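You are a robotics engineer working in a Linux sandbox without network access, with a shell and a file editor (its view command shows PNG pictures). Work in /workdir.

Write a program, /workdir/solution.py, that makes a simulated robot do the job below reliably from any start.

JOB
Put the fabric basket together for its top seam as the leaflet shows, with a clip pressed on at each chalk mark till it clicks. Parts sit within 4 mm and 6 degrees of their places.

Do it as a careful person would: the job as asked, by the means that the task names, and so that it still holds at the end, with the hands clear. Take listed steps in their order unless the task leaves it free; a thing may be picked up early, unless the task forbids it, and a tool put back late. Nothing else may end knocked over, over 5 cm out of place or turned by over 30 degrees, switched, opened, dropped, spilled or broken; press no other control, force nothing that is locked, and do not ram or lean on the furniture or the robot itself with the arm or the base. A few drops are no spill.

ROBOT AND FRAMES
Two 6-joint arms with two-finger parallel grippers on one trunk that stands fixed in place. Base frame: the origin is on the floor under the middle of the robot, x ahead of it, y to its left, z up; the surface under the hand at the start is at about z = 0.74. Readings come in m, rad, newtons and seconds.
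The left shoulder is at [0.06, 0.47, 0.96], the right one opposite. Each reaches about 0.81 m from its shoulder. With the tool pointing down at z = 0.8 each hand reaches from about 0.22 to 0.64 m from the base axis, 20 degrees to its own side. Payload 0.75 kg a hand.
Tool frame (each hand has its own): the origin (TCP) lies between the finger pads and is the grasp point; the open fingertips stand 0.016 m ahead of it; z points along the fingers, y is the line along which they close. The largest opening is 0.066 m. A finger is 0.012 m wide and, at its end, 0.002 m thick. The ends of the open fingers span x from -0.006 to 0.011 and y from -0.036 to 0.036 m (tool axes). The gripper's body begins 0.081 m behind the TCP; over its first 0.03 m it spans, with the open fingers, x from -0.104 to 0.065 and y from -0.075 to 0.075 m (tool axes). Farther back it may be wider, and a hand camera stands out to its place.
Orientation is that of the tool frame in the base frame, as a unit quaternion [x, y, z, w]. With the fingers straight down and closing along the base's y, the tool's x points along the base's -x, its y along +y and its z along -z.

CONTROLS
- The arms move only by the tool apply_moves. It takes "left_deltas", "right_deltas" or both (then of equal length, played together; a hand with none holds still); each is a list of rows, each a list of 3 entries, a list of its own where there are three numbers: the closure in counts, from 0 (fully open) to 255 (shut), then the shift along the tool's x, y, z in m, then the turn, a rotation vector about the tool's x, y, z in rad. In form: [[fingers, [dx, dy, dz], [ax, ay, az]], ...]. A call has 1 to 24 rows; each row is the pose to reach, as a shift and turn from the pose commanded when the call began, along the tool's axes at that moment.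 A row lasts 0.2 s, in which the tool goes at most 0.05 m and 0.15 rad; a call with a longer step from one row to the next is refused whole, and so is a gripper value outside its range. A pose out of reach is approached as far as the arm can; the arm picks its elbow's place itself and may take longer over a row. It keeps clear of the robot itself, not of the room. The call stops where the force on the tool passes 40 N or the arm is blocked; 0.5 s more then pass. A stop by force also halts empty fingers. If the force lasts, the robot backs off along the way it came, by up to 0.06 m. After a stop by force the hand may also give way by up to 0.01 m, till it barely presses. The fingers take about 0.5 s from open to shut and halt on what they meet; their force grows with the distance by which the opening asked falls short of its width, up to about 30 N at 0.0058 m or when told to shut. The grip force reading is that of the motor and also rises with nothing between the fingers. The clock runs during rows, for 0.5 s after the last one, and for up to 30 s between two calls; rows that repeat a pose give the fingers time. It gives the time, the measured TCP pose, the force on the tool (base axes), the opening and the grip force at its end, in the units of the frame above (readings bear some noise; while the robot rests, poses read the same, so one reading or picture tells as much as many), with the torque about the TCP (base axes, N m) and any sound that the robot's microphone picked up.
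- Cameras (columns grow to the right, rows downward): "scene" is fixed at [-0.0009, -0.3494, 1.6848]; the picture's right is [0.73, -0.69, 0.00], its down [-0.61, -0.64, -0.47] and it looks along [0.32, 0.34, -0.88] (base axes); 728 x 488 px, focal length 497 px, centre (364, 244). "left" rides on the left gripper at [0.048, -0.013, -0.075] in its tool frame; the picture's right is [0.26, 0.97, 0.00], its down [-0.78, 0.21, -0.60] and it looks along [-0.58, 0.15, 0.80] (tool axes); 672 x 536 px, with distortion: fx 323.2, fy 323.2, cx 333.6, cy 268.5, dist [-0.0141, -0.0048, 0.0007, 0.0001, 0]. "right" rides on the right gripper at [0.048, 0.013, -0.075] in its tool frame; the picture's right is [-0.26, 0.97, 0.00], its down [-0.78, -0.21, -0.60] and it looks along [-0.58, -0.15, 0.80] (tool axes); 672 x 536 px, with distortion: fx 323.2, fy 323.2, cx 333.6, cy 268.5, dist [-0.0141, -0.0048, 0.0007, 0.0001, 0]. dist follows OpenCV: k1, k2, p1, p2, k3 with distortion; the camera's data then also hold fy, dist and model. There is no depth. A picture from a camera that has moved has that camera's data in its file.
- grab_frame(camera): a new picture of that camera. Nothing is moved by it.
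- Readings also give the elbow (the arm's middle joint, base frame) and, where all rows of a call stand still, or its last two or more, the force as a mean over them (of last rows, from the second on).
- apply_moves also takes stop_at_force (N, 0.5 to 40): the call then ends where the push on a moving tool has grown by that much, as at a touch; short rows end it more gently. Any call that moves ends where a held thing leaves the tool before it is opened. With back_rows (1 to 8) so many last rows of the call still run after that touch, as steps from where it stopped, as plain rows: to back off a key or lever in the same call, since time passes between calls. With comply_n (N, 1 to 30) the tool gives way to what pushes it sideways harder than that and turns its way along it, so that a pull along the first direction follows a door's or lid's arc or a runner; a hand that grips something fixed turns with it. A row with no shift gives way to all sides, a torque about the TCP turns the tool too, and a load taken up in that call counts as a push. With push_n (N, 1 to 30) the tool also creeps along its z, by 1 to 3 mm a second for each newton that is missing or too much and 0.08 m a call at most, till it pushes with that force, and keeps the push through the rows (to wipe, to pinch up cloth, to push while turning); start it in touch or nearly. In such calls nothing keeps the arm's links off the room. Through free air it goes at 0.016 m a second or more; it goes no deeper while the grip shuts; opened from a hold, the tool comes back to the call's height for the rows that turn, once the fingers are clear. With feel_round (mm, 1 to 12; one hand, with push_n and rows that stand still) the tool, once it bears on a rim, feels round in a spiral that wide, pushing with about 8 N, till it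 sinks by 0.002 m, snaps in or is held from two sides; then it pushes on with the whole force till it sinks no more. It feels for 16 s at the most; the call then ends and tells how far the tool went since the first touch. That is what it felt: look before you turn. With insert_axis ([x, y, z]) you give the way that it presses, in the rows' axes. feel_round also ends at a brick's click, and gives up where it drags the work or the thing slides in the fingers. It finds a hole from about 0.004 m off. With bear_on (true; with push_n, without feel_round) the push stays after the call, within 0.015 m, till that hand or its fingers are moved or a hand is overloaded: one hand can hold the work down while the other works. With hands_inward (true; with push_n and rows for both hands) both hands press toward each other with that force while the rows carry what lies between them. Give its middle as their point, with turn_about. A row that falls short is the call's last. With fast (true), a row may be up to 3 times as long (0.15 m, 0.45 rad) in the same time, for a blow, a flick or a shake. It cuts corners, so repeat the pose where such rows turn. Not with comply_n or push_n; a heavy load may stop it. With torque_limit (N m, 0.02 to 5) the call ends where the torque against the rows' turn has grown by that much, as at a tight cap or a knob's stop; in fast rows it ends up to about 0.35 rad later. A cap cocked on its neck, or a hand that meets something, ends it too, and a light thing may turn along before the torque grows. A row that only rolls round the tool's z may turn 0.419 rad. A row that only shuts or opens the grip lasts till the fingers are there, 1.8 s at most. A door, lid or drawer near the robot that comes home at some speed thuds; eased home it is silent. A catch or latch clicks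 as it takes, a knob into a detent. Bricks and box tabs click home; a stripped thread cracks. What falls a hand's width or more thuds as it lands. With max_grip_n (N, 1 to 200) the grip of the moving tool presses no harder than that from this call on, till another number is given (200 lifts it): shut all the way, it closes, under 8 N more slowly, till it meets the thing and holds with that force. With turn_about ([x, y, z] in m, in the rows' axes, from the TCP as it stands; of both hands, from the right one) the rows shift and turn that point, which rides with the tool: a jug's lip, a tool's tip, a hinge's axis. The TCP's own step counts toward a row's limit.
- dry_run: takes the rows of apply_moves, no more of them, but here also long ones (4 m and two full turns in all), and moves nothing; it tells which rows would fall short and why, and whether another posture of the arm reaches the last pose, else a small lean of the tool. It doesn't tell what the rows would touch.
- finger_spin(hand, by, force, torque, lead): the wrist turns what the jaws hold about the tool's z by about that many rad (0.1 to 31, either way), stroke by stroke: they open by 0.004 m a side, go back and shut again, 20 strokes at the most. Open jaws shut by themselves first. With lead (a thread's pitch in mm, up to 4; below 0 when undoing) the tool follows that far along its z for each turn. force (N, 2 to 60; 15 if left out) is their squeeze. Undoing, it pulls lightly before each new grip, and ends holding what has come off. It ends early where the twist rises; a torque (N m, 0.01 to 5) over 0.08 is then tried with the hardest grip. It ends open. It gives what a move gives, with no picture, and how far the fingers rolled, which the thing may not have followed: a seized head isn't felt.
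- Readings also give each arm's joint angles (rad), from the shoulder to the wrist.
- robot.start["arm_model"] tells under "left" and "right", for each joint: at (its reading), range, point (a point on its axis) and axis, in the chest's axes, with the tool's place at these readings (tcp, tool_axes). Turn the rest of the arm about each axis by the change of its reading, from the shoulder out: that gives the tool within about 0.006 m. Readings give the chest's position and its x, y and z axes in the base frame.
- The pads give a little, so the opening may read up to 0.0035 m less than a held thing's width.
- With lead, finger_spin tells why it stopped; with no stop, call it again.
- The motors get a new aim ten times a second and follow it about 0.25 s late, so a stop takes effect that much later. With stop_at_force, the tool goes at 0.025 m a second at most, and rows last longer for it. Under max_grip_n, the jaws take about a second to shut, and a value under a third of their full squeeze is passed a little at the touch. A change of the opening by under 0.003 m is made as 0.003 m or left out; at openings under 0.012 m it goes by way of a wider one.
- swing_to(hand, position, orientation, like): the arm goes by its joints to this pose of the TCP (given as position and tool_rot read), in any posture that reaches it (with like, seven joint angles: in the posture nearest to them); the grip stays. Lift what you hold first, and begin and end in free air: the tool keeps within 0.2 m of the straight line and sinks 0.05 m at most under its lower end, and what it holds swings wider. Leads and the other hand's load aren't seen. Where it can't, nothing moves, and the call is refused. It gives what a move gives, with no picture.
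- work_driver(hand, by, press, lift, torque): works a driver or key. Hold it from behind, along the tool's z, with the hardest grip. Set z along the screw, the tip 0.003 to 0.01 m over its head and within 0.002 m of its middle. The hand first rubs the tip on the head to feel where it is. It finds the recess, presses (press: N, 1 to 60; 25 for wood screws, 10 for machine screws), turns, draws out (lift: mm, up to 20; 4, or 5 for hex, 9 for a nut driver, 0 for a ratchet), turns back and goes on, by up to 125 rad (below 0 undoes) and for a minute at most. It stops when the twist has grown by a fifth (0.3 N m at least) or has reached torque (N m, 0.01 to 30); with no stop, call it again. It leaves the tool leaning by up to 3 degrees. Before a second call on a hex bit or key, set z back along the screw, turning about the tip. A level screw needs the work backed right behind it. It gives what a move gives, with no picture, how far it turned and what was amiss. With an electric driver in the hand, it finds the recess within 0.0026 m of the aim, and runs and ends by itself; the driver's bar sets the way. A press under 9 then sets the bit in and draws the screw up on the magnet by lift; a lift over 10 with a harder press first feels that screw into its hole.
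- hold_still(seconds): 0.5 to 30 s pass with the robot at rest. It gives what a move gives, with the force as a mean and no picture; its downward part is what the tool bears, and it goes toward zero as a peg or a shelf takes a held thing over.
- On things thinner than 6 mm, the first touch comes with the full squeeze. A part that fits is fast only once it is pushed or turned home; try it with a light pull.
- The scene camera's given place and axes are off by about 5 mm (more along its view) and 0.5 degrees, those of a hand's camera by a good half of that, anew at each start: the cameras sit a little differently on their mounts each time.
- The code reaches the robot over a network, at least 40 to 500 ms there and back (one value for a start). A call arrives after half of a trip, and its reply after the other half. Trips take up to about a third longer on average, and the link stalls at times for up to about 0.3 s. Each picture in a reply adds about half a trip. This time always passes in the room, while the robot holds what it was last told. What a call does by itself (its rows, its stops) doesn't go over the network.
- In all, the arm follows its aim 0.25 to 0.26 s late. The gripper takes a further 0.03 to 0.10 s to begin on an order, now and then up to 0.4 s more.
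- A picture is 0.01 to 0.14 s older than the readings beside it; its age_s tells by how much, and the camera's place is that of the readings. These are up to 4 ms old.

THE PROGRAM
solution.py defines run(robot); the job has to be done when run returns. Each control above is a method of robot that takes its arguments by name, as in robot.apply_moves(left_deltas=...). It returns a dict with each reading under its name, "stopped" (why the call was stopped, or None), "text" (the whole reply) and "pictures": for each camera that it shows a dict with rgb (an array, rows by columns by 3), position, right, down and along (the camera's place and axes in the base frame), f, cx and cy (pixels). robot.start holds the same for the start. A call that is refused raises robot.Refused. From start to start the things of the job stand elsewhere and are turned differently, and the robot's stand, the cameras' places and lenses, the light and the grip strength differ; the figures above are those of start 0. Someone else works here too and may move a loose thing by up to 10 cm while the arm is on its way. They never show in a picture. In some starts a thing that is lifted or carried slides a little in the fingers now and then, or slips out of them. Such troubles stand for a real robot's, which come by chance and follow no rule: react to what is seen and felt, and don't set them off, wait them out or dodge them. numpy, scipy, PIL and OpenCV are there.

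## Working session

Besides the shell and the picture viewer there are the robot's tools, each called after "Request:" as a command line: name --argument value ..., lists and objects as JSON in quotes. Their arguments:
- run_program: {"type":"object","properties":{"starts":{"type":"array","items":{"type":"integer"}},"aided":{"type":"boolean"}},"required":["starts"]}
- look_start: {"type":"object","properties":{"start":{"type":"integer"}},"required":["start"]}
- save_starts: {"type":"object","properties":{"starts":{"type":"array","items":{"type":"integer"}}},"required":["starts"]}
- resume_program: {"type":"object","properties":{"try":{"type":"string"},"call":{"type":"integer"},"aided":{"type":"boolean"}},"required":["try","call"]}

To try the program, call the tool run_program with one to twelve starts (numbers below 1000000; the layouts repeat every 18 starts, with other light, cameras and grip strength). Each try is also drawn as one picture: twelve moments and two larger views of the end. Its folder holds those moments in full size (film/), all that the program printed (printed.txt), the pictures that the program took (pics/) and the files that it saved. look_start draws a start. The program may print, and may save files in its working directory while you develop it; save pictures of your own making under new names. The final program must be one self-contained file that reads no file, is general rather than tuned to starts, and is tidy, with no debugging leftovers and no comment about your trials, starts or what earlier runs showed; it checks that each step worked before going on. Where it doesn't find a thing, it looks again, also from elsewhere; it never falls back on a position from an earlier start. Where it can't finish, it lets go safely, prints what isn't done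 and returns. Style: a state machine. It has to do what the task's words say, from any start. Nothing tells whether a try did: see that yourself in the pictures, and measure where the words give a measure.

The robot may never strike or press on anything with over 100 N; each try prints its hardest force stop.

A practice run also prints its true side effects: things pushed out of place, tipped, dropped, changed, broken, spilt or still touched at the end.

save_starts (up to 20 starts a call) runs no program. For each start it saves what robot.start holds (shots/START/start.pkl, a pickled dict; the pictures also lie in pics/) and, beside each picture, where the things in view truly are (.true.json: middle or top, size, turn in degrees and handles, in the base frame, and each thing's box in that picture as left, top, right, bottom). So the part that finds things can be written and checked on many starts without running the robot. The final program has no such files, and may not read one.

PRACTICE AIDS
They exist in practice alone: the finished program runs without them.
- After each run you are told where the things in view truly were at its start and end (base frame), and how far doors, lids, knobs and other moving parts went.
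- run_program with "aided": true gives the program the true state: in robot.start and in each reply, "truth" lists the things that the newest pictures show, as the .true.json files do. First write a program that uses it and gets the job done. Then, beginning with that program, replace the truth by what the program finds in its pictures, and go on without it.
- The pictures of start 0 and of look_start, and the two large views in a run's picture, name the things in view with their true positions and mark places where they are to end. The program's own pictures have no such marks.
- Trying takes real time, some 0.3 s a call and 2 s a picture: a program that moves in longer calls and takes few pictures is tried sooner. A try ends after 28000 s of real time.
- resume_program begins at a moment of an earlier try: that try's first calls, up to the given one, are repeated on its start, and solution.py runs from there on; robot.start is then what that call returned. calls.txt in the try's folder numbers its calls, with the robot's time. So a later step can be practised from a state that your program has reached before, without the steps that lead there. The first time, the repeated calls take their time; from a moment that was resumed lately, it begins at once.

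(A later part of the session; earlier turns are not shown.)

Request:
run_program --starts '[1008,1027,1046,1066,1085,1104,1128,1148,1167,1186,1205,1209]' --aided true

```text
start 1008: the program ran to its end; ended at 280 s after 127 calls; force stops 0; side effects: none; picture: runs/043_start1008/film.png
truly, at the start (base frame, m): basket shell middle [0.435, 0.065, 0.79], turned -92.0 degrees; striped lining middle [0.47, 0.367, 0.796], turned -99.0 degrees; base pad middle [0.322, 0.39, 0.765], turned -99.0 degrees; long stiffener middle [0.523, -0.148, 0.794], turned -90.0 degrees; short stiffener middle [0.522, -0.3, 0.777], turned -90.0 degrees; basket handle middle [0.419, -0.138, 0.8], turned -90.0 degrees; long stiffener middle [0.473, -0.148, 0.794], turned -90.0 degrees; short stiffener middle [0.472, -0.3, 0.777], turned -90.0 degrees; basket handle middle [0.419, -0.282, 0.8], turned -90.0 degrees; binding clip middle [0.325, 0.012, 0.749], turned -173.0 degrees; binding clip middle [0.335, -0.157, 0.764], turned 87.0 degrees; binding clip middle [0.359, -0.24, 0.769], turned -90.0 degrees; binding clip middle [0.367, -0.354, 0.764], turned 47.0 degrees; binding clip middle [0.245, -0.09, 0.756], turned -21.0 degrees; binding clip middle [0.25, -0.223, 0.756], turned 94.0 degrees; binding clip middle [0.279, -0.244, 0.764], turned -5.0 degrees
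truly, at the end (base frame, m): basket shell middle [0.435, 0.065, 0.79], turned -92.0 degrees; striped lining middle [0.445, 0.425, 0.796], turned -97.0 degrees; base pad middle [0.316, 0.39, 0.765], turned -98.0 degrees; long stiffener middle [0.523, -0.148, 0.794], turned -90.0 degrees; short stiffener middle [0.522, -0.3, 0.777], turned -90.0 degrees; basket handle middle [0.419, -0.138, 0.8], turned -90.0 degrees; long stiffener middle [0.473, -0.148, 0.794], turned -90.0 degrees; short stiffener middle [0.472, -0.3, 0.777], turned -90.0 degrees; basket handle middle [0.419, -0.282, 0.8], turned -90.0 degrees; binding clip middle [0.325, 0.012, 0.749], turned -173.0 degrees; binding clip middle [0.335, -0.157, 0.764], turned 87.0 degrees; binding clip middle [0.359, -0.24, 0.769], turned -90.0 degrees; binding clip middle [0.367, -0.354, 0.764], turned 47.0 degrees; binding clip middle [0.245, -0.09, 0.756], turned -21.0 degrees; binding clip middle [0.25, -0.223, 0.756], turned 94.0 degrees; binding clip middle [0.279, -0.244, 0.764], turned -5.0 degrees
Setback in put_insert: the part does not hang in the hand as it should
Setback in put_insert: the part does not hang in the hand as it should
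Setback in take_insert: the lining is no longer there
Setback in put_insert: the part does not hang in the hand as it should
Setback in put_insert: the part does not hang in the hand as it should
Setback in put_insert: the part does not hang in the hand as it should
Setback in put_insert: the part does not hang in the hand as it should
Setback in put_insert: the part does not hang in the hand as it should
Setback in put_insert: the part does not hang in the hand as it should
Not done: lining, pad, long stiffener, long stiffener, short stiffener, short stiffener, handle, handle, clip, clip, clip, clip, clip, clip, clip, clip

start 1027: the program ran to its end; ended at 1236 s after 654 calls; force stops 0; side effects: none; picture: runs/043_start1027/film.png
truly, at the start (base frame, m): basket shell middle [0.415, 0.081, 0.79], turned -77.0 degrees; striped lining middle [0.517, 0.458, 0.796], turned 120.0 degrees; base pad middle [0.334, 0.374, 0.765], turned -89.0 degrees; long stiffener middle [0.523, -0.148, 0.794], turned -90.0 degrees; short stiffener middle [0.522, -0.3, 0.777], turned -90.0 degrees; basket handle middle [0.419, -0.138, 0.8], turned -90.0 degrees; long stiffener middle [0.473, -0.148, 0.794], turned -90.0 degrees; short stiffener middle [0.472, -0.3, 0.777], turned -90.0 degrees; basket handle middle [0.419, -0.282, 0.8], turned -90.0 degrees; binding clip middle [0.391, -0.085, 0.764], turned 34.0 degrees; binding clip middle [0.359, -0.18, 0.769], turned -90.0 degrees; binding clip middle [0.359, -0.24, 0.769], turned -90.0 degrees; binding clip middle [0.386, -0.314, 0.764], turned 15.0 degrees; binding clip middle [0.338, -0.126, 0.764], turned -26.0 degrees; binding clip middle [0.317, -0.21, 0.764], turned -76.0 degrees; binding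 clip middle [0.299, -0.24, 0.769], turned -90.0 degrees
truly, at the end (base frame, m): basket shell middle [0.505, -0.463, 0.79], turned -1.0 degrees; striped lining middle [0.505, -0.462, 0.792], turned -1.0 degrees; base pad middle [0.506, -0.463, 0.765], turned -1.0 degrees; long stiffener middle [0.504, -0.527, 0.79], turned 179.0 degrees; short stiffener middle [0.414, -0.461, 0.773], turned -91.0 degrees; basket handle middle [0.416, -0.46, 0.854], turned -91.0 degrees; long stiffener middle [0.506, -0.397, 0.79], turned -1.0 degrees; basket handle middle [0.595, -0.465, 0.854], turned -91.0 degrees; binding clip middle [0.527, -0.398, 0.838], turned -1.0 degrees; binding clip middle [0.443, -0.396, 0.838], turned 179.0 degrees; binding clip middle [0.482, -0.527, 0.838], turned -1.0 degrees; binding clip middle [0.44, -0.526, 0.838], turned 179.0 degrees; binding clip middle [0.485, -0.397, 0.838], turned 179.0 degrees; binding clip middle [0.566, -0.529, 0.838], turned -1.0 degrees; binding clip middle [0.524, -0.528, 0.838], turned 179.0 degrees; binding clip middle [0.569, -0.399, 0.838], turned -1.0 degrees
Setback in take_clip: something is in the way

start 1046: the program ran to its end; ended at 1425 s after 636 calls; force stops 0; side effects: none; picture: runs/043_start1046/film.png
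truly, at the start (base frame, m): basket shell middle [0.48, 0.038, 0.79], turned -73.0 degrees; striped lining middle [0.566, 0.418, 0.796], turned 138.0 degrees; base pad middle [0.379, 0.324, 0.765], turned -88.0 degrees; long stiffener middle [0.573, -0.198, 0.794], turned -90.0 degrees; short stiffener middle [0.572, -0.35, 0.777], turned -90.0 degrees; basket handle middle [0.469, -0.188, 0.8], turned -90.0 degrees; long stiffener middle [0.523, -0.198, 0.794], turned -90.0 degrees; short stiffener middle [0.522, -0.35, 0.777], turned -90.0 degrees; basket handle middle [0.469, -0.332, 0.8], turned -90.0 degrees; binding clip middle [0.38, -0.143, 0.764], turned -95.0 degrees; binding clip middle [0.409, -0.23, 0.769], turned -90.0 degrees; binding clip middle [0.409, -0.29, 0.769], turned -90.0 degrees; binding clip middle [0.375, -0.361, 0.764], turned 151.0 degrees; binding clip middle [0.322, -0.127, 0.764], turned 158.0 degrees; binding clip middle [0.319, -0.228, 0.764], turned -168.0 degrees; binding clip middle [0.292, -0.294, 0.749], turned -92.0 degrees
truly, at the end (base frame, m): basket shell middle [0.446, -0.51, 0.79], turned -1.0 degrees; striped lining middle [0.445, -0.51, 0.792], turned 179.0 degrees; base pad middle [0.445, -0.511, 0.765], turned 179.0 degrees; long stiffener middle [0.445, -0.575, 0.79], turned 179.0 degrees; basket handle middle [0.355, -0.508, 0.854], turned -91.0 degrees; long stiffener middle [0.446, -0.445, 0.79], turned -1.0 degrees; basket handle middle [0.536, -0.513, 0.854], turned -91.0 degrees; binding clip middle [0.468, -0.446, 0.838], turned 179.0 degrees; binding clip middle [0.384, -0.444, 0.838], turned -1.0 degrees; binding clip middle [0.465, -0.576, 0.838], turned -1.0 degrees; binding clip middle [0.51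, -0.447, 0.838], turned -2.0 degrees; binding clip middle [0.426, -0.445, 0.838], turned -1.0 degrees; binding clip middle [0.507, -0.577, 0.838], turned 179.0 degrees; basket parts board middle [0.455, 0.326, 0.744], turned -88.0 degrees; basket parts board middle [0.454, -0.26, 0.756], turned -90.0 degrees

start 1066: the program ran to its end; ended at 1109 s after 553 calls; force stops 0; side effects: none; picture: runs/043_start1066/film.png
truly, at the start (base frame, m): basket shell middle [0.496, 0.075, 0.79], turned -76.0 degrees; striped lining middle [0.571, 0.364, 0.796], turned -93.0 degrees; base pad middle [0.422, 0.372, 0.765], turned -93.0 degrees; long stiffener middle [0.623, -0.148, 0.794], turned -90.0 degrees; short stiffener middle [0.622, -0.3, 0.777], turned -90.0 degrees; basket handle middle [0.519, -0.138, 0.8], turned -90.0 degrees; long stiffener middle [0.573, -0.148, 0.794], turned -90.0 degrees; short stiffener middle [0.572, -0.3, 0.777], turned -90.0 degrees; basket handle middle [0.519, -0.282, 0.8], turned -90.0 degrees; binding clip middle [0.46, -0.078, 0.764], turned -126.0 degrees; binding clip middle [0.459, -0.18, 0.769], turned -90.0 degrees; binding clip middle [0.459, -0.24, 0.769], turned -90.0 degrees; binding clip middle [0.439, -0.27, 0.764], turned -6.0 degrees; binding clip middle [0.333, -0.074, 0.756], turned -166.0 degrees; binding clip middle [0.419, -0.15, 0.764], turned 92.0 degrees; binding clip middle [0.376, -0.198, 0.764], turned -93.0 degrees
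truly, at the end (base frame, m): basket shell middle [0.457, -0.469, 0.79], turned -180.0 degrees; striped lining middle [0.457, -0.469, 0.792], turned -180.0 degrees; base pad middle [0.457, -0.47, 0.765], turned 0.0 degrees; long stiffener middle [0.457, -0.533, 0.79], turned 0.0 degrees; basket handle middle [0.367, -0.469, 0.854], turned 91.0 degrees; long stiffener middle [0.457, -0.403, 0.79], turned 0.0 degrees; basket handle middle [0.548, -0.468, 0.854], turned -90.0 degrees; binding clip middle [0.478, -0.403, 0.838], turned -180.0 degrees; binding clip middle [0.521, -0.533, 0.838], turned -180.0 degrees; binding clip middle [0.479, -0.534, 0.838], turned -180.0 degrees; binding clip middle [0.395, -0.534, 0.838], turned -180.0 degrees; binding clip middle [0.52, -0.403, 0.838], turned -180.0 degrees; binding clip middle [0.436, -0.404, 0.838], turned 0.0 degrees; binding clip middle [0.394, -0.404, 0.838], turned -180.0 degrees; binding clip middle [0.437, -0.534, 0.838], turned 0.0 degrees; basket parts board middle [0.497, 0.368, 0.744], turned -93.0 degrees

start 1085: the program ran to its end; ended at 1390 s after 683 calls; force stops 0; side effects: none; picture: runs/043_start1085/film.png
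truly, at the start (base frame, m): basket shell middle [0.488, 0.072, 0.79], turned -96.0 degrees; striped lining middle [0.579, 0.353, 0.796], turned -70.0 degrees; base pad middle [0.415, 0.352, 0.765], turned -89.0 degrees; long stiffener middle [0.623, -0.148, 0.794], turned -90.0 degrees; short stiffener middle [0.622, -0.3, 0.777], turned -90.0 degrees; basket handle middle [0.519, -0.138, 0.8], turned -90.0 degrees; long stiffener middle [0.573, -0.148, 0.794], turned -90.0 degrees; short stiffener middle [0.572, -0.3, 0.777], turned -90.0 degrees; basket handle middle [0.519, -0.282, 0.8], turned -90.0 degrees; binding clip middle [0.419, -0.041, 0.749], turned -8.0 degrees; binding clip middle [0.415, -0.158, 0.764], turned 161.0 degrees; binding clip middle [0.459, -0.24, 0.769], turned -90.0 degrees; binding clip middle [0.4, -0.346, 0.764], turned 162.0 degrees; binding clip middle [0.344, -0.044, 0.756], turned -108.0 degrees; binding clip middle [0.339, -0.182, 0.756], turned 92.0 degrees; binding clip middle [0.38, -0.206, 0.764], turned -1.0 degrees
truly, at the end (base frame, m): basket shell middle [0.44, -0.468, 0.79], turned -180.0 degrees; striped lining middle [0.44, -0.468, 0.792], turned -180.0 degrees; base pad middle [0.439, -0.469, 0.765], turned -180.0 degrees; long stiffener middle [0.441, -0.534, 0.79], turned 0.0 degrees; short stiffener middle [0.35, -0.469, 0.773], turned -90.0 degrees; basket handle middle [0.349, -0.468, 0.854], turned 90.0 degrees; long stiffener middle [0.44, -0.404, 0.79], turned 0.0 degrees; basket handle middle [0.531, -0.467, 0.854], turned -90.0 degrees; binding clip middle [0.419, -0.403, 0.838], turned 180.0 degrees; binding clip middle [0.461, -0.533, 0.838], turned 180.0 degrees; binding clip middle [0.377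, -0.534, 0.838], turned 180.0 degrees; binding clip middle [0.461, -0.403, 0.838], turned -180.0 degrees; binding clip middle [0.377, -0.403, 0.838], turned 0.0 degrees; binding clip middle [0.503, -0.533, 0.838], turned 0.0 degrees; binding clip middle [0.419, -0.534, 0.838], turned 180.0 degrees; basket parts board middle [0.491, 0.353, 0.744], turned -89.0 degrees
Setback in take_clip: the grip has missed
Setback in take_clip: the clip is no longer there
Setback in take_clip: the clip is no longer there
Setback in take_clip: the clip is no longer there
Setback in take_clip: the clip is no longer there
Setback in take_clip: the clip is no longer there
Setback in take_clip: the clip is no longer there
Setback in take_clip: the clip is no longer there
Setback in take_clip: the clip is no longer there
Setback in take_clip: the clip is no longer there
Not done: clip

start 1104: the program ran to its end; ended at 426 s after 211 calls; force stops 0; side effects: none; picture: runs/043_start1104/film.png
truly, at the start (base frame, m): basket shell middle [0.507, 0.08, 0.79], turned -90.0 degrees; striped lining middle [0.583, 0.353, 0.796], turned -88.0 degrees; base pad middle [0.415, 0.32, 0.765], turned -88.0 degrees; long stiffener middle [0.623, -0.148, 0.794], turned -90.0 degrees; short stiffener middle [0.622, -0.3, 0.777], turned -90.0 degrees; basket handle middle [0.519, -0.138, 0.8], turned -90.0 degrees; long stiffener middle [0.573, -0.148, 0.794], turned -90.0 degrees; short stiffener middle [0.572, -0.3, 0.777], turned -90.0 degrees; basket handle middle [0.519, -0.282, 0.8], turned -90.0 degrees; binding clip middle [0.51, -0.043, 0.756], turned -77.0 degrees; binding clip middle [0.48, -0.132, 0.764], turned -98.0 degrees; binding clip middle [0.459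, -0.24, 0.769], turned -90.0 degrees; binding clip middle [0.436, -0.31, 0.764], turned 20.0 degrees; binding clip middle [0.43, -0.019, 0.748], turned 3.0 degrees; binding clip middle [0.343, -0.172, 0.749], turned -60.0 degrees; binding clip middle [0.366, -0.219, 0.764], turned 135.0 degrees
truly, at the end (base frame, m): basket shell middle [0.433, -0.47, 0.79], turned 179.0 degrees; striped lining middle [0.433, -0.47, 0.792], turned 179.0 degrees; base pad middle [0.432, -0.469, 0.765], turned 179.0 degrees; long stiffener middle [0.62, -0.161, 0.794], turned -90.0 degrees; short stiffener middle [0.621, -0.3, 0.777], turned -90.0 degrees; basket handle middle [0.517, -0.138, 0.8], turned -90.0 degrees; long stiffener middle [0.434, -0.405, 0.79], turned -1.0 degrees; short stiffener middle [0.571, -0.3, 0.777], turned -90.0 degrees; basket handle middle [0.518, -0.282, 0.8], turned -90.0 degrees; binding clip middle [0.51, -0.043, 0.756], turned -77.0 degrees; binding clip middle [0.479, -0.132, 0.764], turned -97.0 degrees; binding clip middle [0.458, -0.24, 0.769], turned -90.0 degrees; binding clip middle [0.435, -0.31, 0.764], turned 20.0 degrees; binding clip middle [0.428, -0.019, 0.749], turned 5.0 degrees; binding clip middle [0.342, -0.173, 0.749], turned -61.0 degrees; binding clip middle [0.326, -0.23, 0.756], turned 44.0 degrees
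Setback in put_sheet: out of reach
Setback in put_sheet: out of reach
Setback in put_sheet: out of reach
Setback in put_sheet: out of reach
Setback in put_sheet: out of reach
Setback in put_sheet: out of reach
Setback in put_sheet: out of reach
Setback in put_sheet: out of reach
Setback in put_sheet: out of reach
Not done: long stiffener, short stiffener, short stiffener, handle, handle, clip, clip, clip, clip, clip, clip, clip, clip

start 1128: the program ran to its end; ended at 1103 s after 591 calls; force stops 0; side effects: none; picture: runs/043_start1128/film.png
truly, at the start (base frame, m): basket shell middle [0.411, 0.062, 0.79], turned -94.0 degrees; striped lining middle [0.495, 0.444, 0.796], turned 87.0 degrees; base pad middle [0.325, 0.384, 0.765], turned -100.0 degrees; long stiffener middle [0.523, -0.148, 0.794], turned -90.0 degrees; short stiffener middle [0.522, -0.3, 0.777], turned -90.0 degrees; basket handle middle [0.419, -0.138, 0.8], turned -90.0 degrees; long stiffener middle [0.473, -0.148, 0.794], turned -90.0 degrees; short stiffener middle [0.472, -0.3, 0.777], turned -90.0 degrees; basket handle middle [0.419, -0.282, 0.8], turned -90.0 degrees; binding clip middle [0.443, -0.075, 0.764], turned -93.0 degrees; binding clip middle [0.359, -0.18, 0.769], turned -90.0 degrees; binding clip middle [0.359, -0.24, 0.769], turned -90.0 degrees; binding clip middle [0.386, -0.335, 0.764], turned -76.0 degrees; binding clip middle [0.222, -0.019, 0.749], turned -137.0 degrees; binding clip middle [0.283, -0.154, 0.764], turned -50.0 degrees; binding clip middle [0.325, -0.216, 0.764], turned 61.0 degrees
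truly, at the end (base frame, m): basket shell middle [0.456, -0.47, 0.79], turned 0.0 degrees; striped lining middle [0.456, -0.47, 0.792], turned 180.0 degrees; base pad middle [0.457, -0.468, 0.765], turned 180.0 degrees; long stiffener middle [0.455, -0.535, 0.79], turned 180.0 degrees; basket handle middle [0.366, -0.47, 0.854], turned -90.0 degrees; long stiffener middle [0.457, -0.404, 0.79], turned 0.0 degrees; basket handle middle [0.544, -0.47, 0.854], turned -90.0 degrees; binding clip middle [0.477, -0.405, 0.838], turned 0.0 degrees; binding clip middle [0.393, -0.404, 0.838], turned 180.0 degrees; binding clip middle [0.476, -0.535, 0.838], turned 180.0 degrees; binding clip middle [0.392, -0.535, 0.838], turned 179.0 degrees; binding clip middle [0.519, -0.405, 0.838], turned 180.0 degrees; binding clip middle [0.435, -0.405, 0.838], turned 179.0 degrees; binding clip middle [0.518, -0.535, 0.838], turned 0.0 degrees; binding clip middle [0.434, -0.535, 0.838], turned -1.0 degrees; basket parts board middle [0.4, 0.37, 0.744], turned -100.0 degrees
Setback in check_insert: the pad sat too high
Setback in check_insert: the pad sat too high

start 1148: the program ran to its end; ended at 1121 s after 608 calls; force stops 0; side effects: none; picture: runs/043_start1148/film.png
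truly, at the start (base frame, m): basket shell middle [0.482, 0.047, 0.79], turned -90.0 degrees; striped lining middle [0.521, 0.313, 0.796], turned -92.0 degrees; base pad middle [0.371, 0.319, 0.765], turned -92.0 degrees; long stiffener middle [0.573, -0.198, 0.794], turned -90.0 degrees; short stiffener middle [0.572, -0.35, 0.777], turned -90.0 degrees; basket handle middle [0.469, -0.188, 0.8], turned -90.0 degrees; long stiffener middle [0.523, -0.198, 0.794], turned -90.0 degrees; short stiffener middle [0.522, -0.35, 0.777], turned -90.0 degrees; basket handle middle [0.469, -0.332, 0.8], turned -90.0 degrees; binding clip middle [0.392, -0.165, 0.764], turned 85.0 degrees; binding clip middle [0.409, -0.23, 0.769], turned -90.0 degrees; binding clip middle [0.409, -0.29, 0.769], turned -90.0 degrees; binding clip middle [0.492, -0.349, 0.764], turned 76.0 degrees; binding clip middle [0.349, -0.17, 0.769], turned -90.0 degrees; binding clip middle [0.325, -0.227, 0.764], turned 145.0 degrees; binding clip middle [0.292, -0.304, 0.749], turned 81.0 degrees
truly, at the end (base frame, m): basket shell middle [0.454, -0.527, 0.79], turned 2.0 degrees; striped lining middle [0.453, -0.527, 0.792], turned 2.0 degrees; base pad middle [0.453, -0.528, 0.765], turned -178.0 degrees; long stiffener middle [0.455, -0.592, 0.79], turned -178.0 degrees; short stiffener middle [0.363, -0.53, 0.773], turned -88.0 degrees; basket handle middle [0.364, -0.53, 0.854], turned -88.0 degrees; long stiffener middle [0.452, -0.462, 0.79], turned 2.0 degrees; short stiffener middle [0.543, -0.523, 0.773], turned -88.0 degrees; basket handle middle [0.544, -0.524, 0.854], turned -88.0 degrees; binding clip middle [0.472, -0.461, 0.838], turned 2.0 degrees; binding clip middle [0.388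, -0.464, 0.838], turned -177.0 degrees; binding clip middle [0.477, -0.592, 0.838], turned 2.0 degrees; binding clip middle [0.435, -0.593, 0.838], turned 3.0 degrees; binding clip middle [0.514, -0.46, 0.838], turned -178.0 degrees; binding clip middle [0.43, -0.463, 0.838], turned -178.0 degrees; binding clip middle [0.519, -0.59, 0.838], turned -178.0 degrees
Setback in check_insert: the pad sat too high

start 1167: the program ran to its end; ended at 1368 s after 718 calls; force stops 0; side effects: none; picture: runs/043_start1167/film.png
truly, at the start (base frame, m): basket shell middle [0.437, 0.062, 0.79], turned -99.0 degrees; striped lining middle [0.485, 0.391, 0.796], turned -91.0 degrees; base pad middle [0.317, 0.342, 0.765], turned 108.0 degrees; long stiffener middle [0.523, -0.148, 0.794], turned -90.0 degrees; short stiffener middle [0.522, -0.3, 0.777], turned -90.0 degrees; basket handle middle [0.419, -0.138, 0.8], turned -90.0 degrees; long stiffener middle [0.473, -0.148, 0.794], turned -90.0 degrees; short stiffener middle [0.472, -0.3, 0.777], turned -90.0 degrees; basket handle middle [0.419, -0.282, 0.8], turned -90.0 degrees; binding clip middle [0.347, -0.031, 0.756], turned 130.0 degrees; binding clip middle [0.342, -0.139, 0.764], turned 77.0 degrees; binding clip middle [0.359, -0.24, 0.769], turned -90.0 degrees; binding clip middle [0.392, -0.294, 0.764], turned -153.0 degrees; binding clip middle [0.238, -0.062, 0.756], turned 3.0 degrees; binding clip middle [0.236, -0.134, 0.756], turned 114.0 degrees; binding clip middle [0.283, -0.183, 0.764], turned -125.0 degrees
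truly, at the end (base frame, m): basket shell middle [0.455, -0.473, 0.79], turned 179.0 degrees; striped lining middle [0.455, -0.473, 0.792], turned -1.0 degrees; base pad middle [0.455, -0.472, 0.765], turned 179.0 degrees; long stiffener middle [0.454, -0.538, 0.79], turned 179.0 degrees; basket handle middle [0.364, -0.47, 0.854], turned -91.0 degrees; long stiffener middle [0.457, -0.408, 0.79], turned -1.0 degrees; basket handle middle [0.544, -0.475, 0.854], turned -91.0 degrees; binding clip middle [0.435, -0.407, 0.838], turned -1.0 degrees; binding clip middle [0.517, -0.539, 0.838], turned -2.0 degrees; binding clip middle [0.433, -0.538, 0.838], turned -1.0 degrees; binding clip middle [0.391, -0.537, 0.838], turned 179.0 degrees; binding clip middle [0.477, -0.408, 0.838], turned 179.0 degrees; binding clip middle [0.393, -0.407, 0.838], turned 179.0 degrees; binding clip middle [0.475, -0.538, 0.838], turned 178.0 degrees; binding clip middle [0.519, -0.409, 0.838], turned 179.0 degrees; basket parts board middle [0.414, 0.352, 0.744], turned -90.0 degrees
Setback in check_insert: the pad sat too high
Setback in lower_sheet: the handle has missed its gap
Setback in take_clip: the arm has fallen short
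Setback in take_clip: the arm has fallen short

start 1186: the program ran to its end; ended at 1360 s after 717 calls; force stops 0; side effects: none; picture: runs/043_start1186/film.png
truly, at the start (base frame, m): basket shell middle [0.485, 0.013, 0.79], turned -77.0 degrees; striped lining middle [0.531, 0.32, 0.796], turned -90.0 degrees; base pad middle [0.366, 0.41, 0.765], turned -67.0 degrees; long stiffener middle [0.573, -0.198, 0.794], turned -90.0 degrees; short stiffener middle [0.572, -0.35, 0.777], turned -90.0 degrees; basket handle middle [0.469, -0.188, 0.8], turned -90.0 degrees; long stiffener middle [0.523, -0.198, 0.794], turned -90.0 degrees; short stiffener middle [0.522, -0.35, 0.777], turned -90.0 degrees; basket handle middle [0.469, -0.332, 0.8], turned -90.0 degrees; binding clip middle [0.431, -0.179, 0.764], turned 59.0 degrees; binding clip middle [0.379, -0.242, 0.764], turned 93.0 degrees; binding clip middle [0.409, -0.29, 0.769], turned -90.0 degrees; binding clip middle [0.409, -0.35, 0.769], turned -90.0 degrees; binding clip middle [0.304, -0.037, 0.749], turned -170.0 degrees; binding clip middle [0.324, -0.259, 0.764], turned 151.0 degrees; binding clip middle [0.316, -0.326, 0.764], turned 172.0 degrees
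truly, at the end (base frame, m): basket shell middle [0.449, -0.517, 0.79], turned 0.0 degrees; striped lining middle [0.448, -0.517, 0.792], turned 0.0 degrees; base pad middle [0.448, -0.517, 0.765], turned -180.0 degrees; long stiffener middle [0.448, -0.582, 0.79], turned -180.0 degrees; short stiffener middle [0.358, -0.517, 0.773], turned -90.0 degrees; basket handle middle [0.358, -0.517, 0.854], turned -90.0 degrees; long stiffener middle [0.448, -0.452, 0.79], turned 0.0 degrees; basket handle middle [0.54, -0.515, 0.854], turned -90.0 degrees; binding clip middle [0.469, -0.451, 0.838], turned 0.0 degrees; binding clip middle [0.385, -0.452, 0.838], turned 0.0 degrees; binding clip middle [0.47, -0.582, 0.838], turned 0.0 degrees; binding clip middle [0.386, -0.582, 0.838], turned 0.0 degrees; binding clip middle [0.511, -0.451, 0.838], turned -180.0 degrees; binding clip middle [0.427, -0.452, 0.838], turned 180.0 degrees; binding clip middle [0.512, -0.581, 0.838], turned 0.0 degrees; binding clip middle [0.428, -0.582, 0.838], turned -1.0 degrees
Setback in take_clip: there is no clip at this spot

start 1205: the program ran to its end; ended at 1315 s after 591 calls; force stops 0; side effects: none; picture: runs/043_start1205/film.png
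truly, at the start (base frame, m): basket shell middle [0.485, 0.047, 0.79], turned -86.0 degrees; striped lining middle [0.562, 0.321, 0.796], turned -86.0 degrees; base pad middle [0.381, 0.315, 0.765], turned -88.0 degrees; long stiffener middle [0.573, -0.198, 0.794], turned -90.0 degrees; short stiffener middle [0.572, -0.35, 0.777], turned -90.0 degrees; basket handle middle [0.469, -0.188, 0.8], turned -90.0 degrees; long stiffener middle [0.523, -0.198, 0.794], turned -90.0 degrees; short stiffener middle [0.522, -0.35, 0.777], turned -90.0 degrees; basket handle middle [0.469, -0.332, 0.8], turned -90.0 degrees; binding clip middle [0.423, -0.09, 0.756], turned -5.0 degrees; binding clip middle [0.409, -0.23, 0.769], turned -90.0 degrees; binding clip middle [0.409, -0.29, 0.769], turned -90.0 degrees; binding clip middle [0.409, -0.35, 0.769], turned -90.0 degrees; binding clip middle [0.332, -0.121, 0.764], turned -142.0 degrees; binding clip middle [0.39, -0.161, 0.764], turned 41.0 degrees; binding clip middle [0.286, -0.263, 0.747], turned 120.0 degrees
truly, at the end (base frame, m): basket shell middle [0.45, -0.515, 0.79], turned -2.0 degrees; striped lining middle [0.449, -0.515, 0.792], turned -2.0 degrees; base pad middle [0.45, -0.515, 0.765], turned -2.0 degrees; long stiffener middle [0.448, -0.58, 0.79], turned 178.0 degrees; short stiffener middle [0.36, -0.512, 0.773], turned -92.0 degrees; basket handle middle [0.359, -0.511, 0.854], turned -92.0 degrees; long stiffener middle [0.452, -0.45, 0.79], turned -2.0 degrees; basket handle middle [0.541, -0.517, 0.854], turned -92.0 degrees; binding clip middle [0.515, -0.452, 0.838], turned 178.0 degrees; binding clip middle [0.389, -0.448, 0.838], turned 178.0 degrees; binding clip middle [0.469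, -0.581, 0.838], turned 178.0 degrees; binding clip middle [0.385, -0.578, 0.838], turned -2.0 degrees; binding clip middle [0.473, -0.45, 0.838], turned 178.0 degrees; binding clip middle [0.431, -0.449, 0.838], turned -2.0 degrees; binding clip middle [0.511, -0.582, 0.838], turned -2.0 degrees; binding clip middle [0.427, -0.579, 0.838], turned -3.0 degrees

start 1209: the program ran to its end; ended at 1293 s after 662 calls; force stops 0; side effects: none; picture: runs/043_start1209/film.png
truly, at the start (base frame, m): basket shell middle [0.44, 0.083, 0.79], turned -84.0 degrees; striped lining middle [0.49, 0.365, 0.796], turned -94.0 degrees; base pad middle [0.301, 0.312, 0.765], turned -103.0 degrees; long stiffener middle [0.523, -0.148, 0.794], turned -90.0 degrees; short stiffener middle [0.522, -0.3, 0.777], turned -90.0 degrees; basket handle middle [0.419, -0.138, 0.8], turned -90.0 degrees; long stiffener middle [0.473, -0.148, 0.794], turned -90.0 degrees; short stiffener middle [0.472, -0.3, 0.777], turned -90.0 degrees; basket handle middle [0.419, -0.282, 0.8], turned -90.0 degrees; binding clip middle [0.433, -0.039, 0.747], turned -86.0 degrees; binding clip middle [0.376, -0.163, 0.764], turned 92.0 degrees; binding clip middle [0.359, -0.24, 0.769], turned -90.0 degrees; binding clip middle [0.393, -0.305, 0.764], turned -20.0 degrees; binding clip middle [0.296, -0.015, 0.747], turned 164.0 degrees; binding clip middle [0.325, -0.196, 0.764], turned 14.0 degrees; binding clip middle [0.279, -0.213, 0.764], turned -127.0 degrees
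truly, at the end (base frame, m): basket shell middle [0.452, -0.47, 0.79], turned 0.0 degrees; striped lining middle [0.452, -0.47, 0.792], turned 0.0 degrees; base pad middle [0.452, -0.469, 0.765], turned 180.0 degrees; long stiffener middle [0.452, -0.535, 0.79], turned 180.0 degrees; basket handle middle [0.36, -0.469, 0.854], turned -90.0 degrees; long stiffener middle [0.452, -0.405, 0.79], turned 0.0 degrees; basket handle middle [0.54, -0.47, 0.854], turned -90.0 degrees; binding clip middle [0.473, -0.405, 0.838], turned 179.0 degrees; binding clip middle [0.431, -0.405, 0.838], turned 0.0 degrees; binding clip middle [0.472, -0.536, 0.838], turned 179.0 degrees; binding clip middle [0.388, -0.535, 0.838], turned 0.0 degrees; binding clip middle [0.515, -0.406, 0.838], turned -1.0 degrees; binding clip middle [0.514, -0.536, 0.838], turned 0.0 degrees; binding clip middle [0.389, -0.405, 0.838], turned 0.0 degrees; binding clip middle [0.43, -0.536, 0.838], turned 179.0 degrees; basket parts board middle [0.416, 0.37, 0.744], turned -94.0 degrees
Setback in put_insert: stopped in row 5 (left hand): the held thing left the tool; the commanded pose is now the measured one
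Setback in take_clip: there is no clip at this spot
```

```bash
cd /workdir && wc -l src/*.py && cat dev/l.sh && cat dev/c.sh
```

```text
    89 src/a_geom.py
   402 src/b_vision.py
   165 src/c_models.py
   105 src/d_hand.py
   299 src/e_arm.py
   132 src/f_clips.py
   911 src/g_job.py
  2103 total
#!/bin/bash
# l.sh RUN A B [grep -v pattern]
awk -v a=$2 -v b=$3 '{n=substr($1,2)+0} n>=a && n<=b' /workdir/runs/$1/log.txt | grep -v "${4:-stroke}" | sed 's/  */ /g; s/\[ /[/g' | cut -c1-${W:-150}
#!/bin/bash
# c.sh RUN : clip story
grep -E "^\[[0-9]+\]   (clip|grip|rest) |SETBACK|snap$" /workdir/runs/$1/log.txt | grep -v "##" | awk '{gsub(/[][]/," "); $1=$1; if($2=="clip"){s=""; for(i=3;i<=NF;i++){if($i=="lean")break; s=s" "($i ~ /^[-0-9.]+$/? sprintf("%.0f",$i):$i)}; printf "\n%s%s", $1,s} else if($2=="grip") printf " | grip %s/%s", $(NF-1),$NF; else if($2=="rest") printf " | rest %.0f %.0f %.0f yaw %s sl %s",$3,$4,$5,$7,$NF; else if($2=="press") printf " | SNAP %s",$3; else printf " | %s", substr($0,index($0,"in ")+3,50)}'; echo
```

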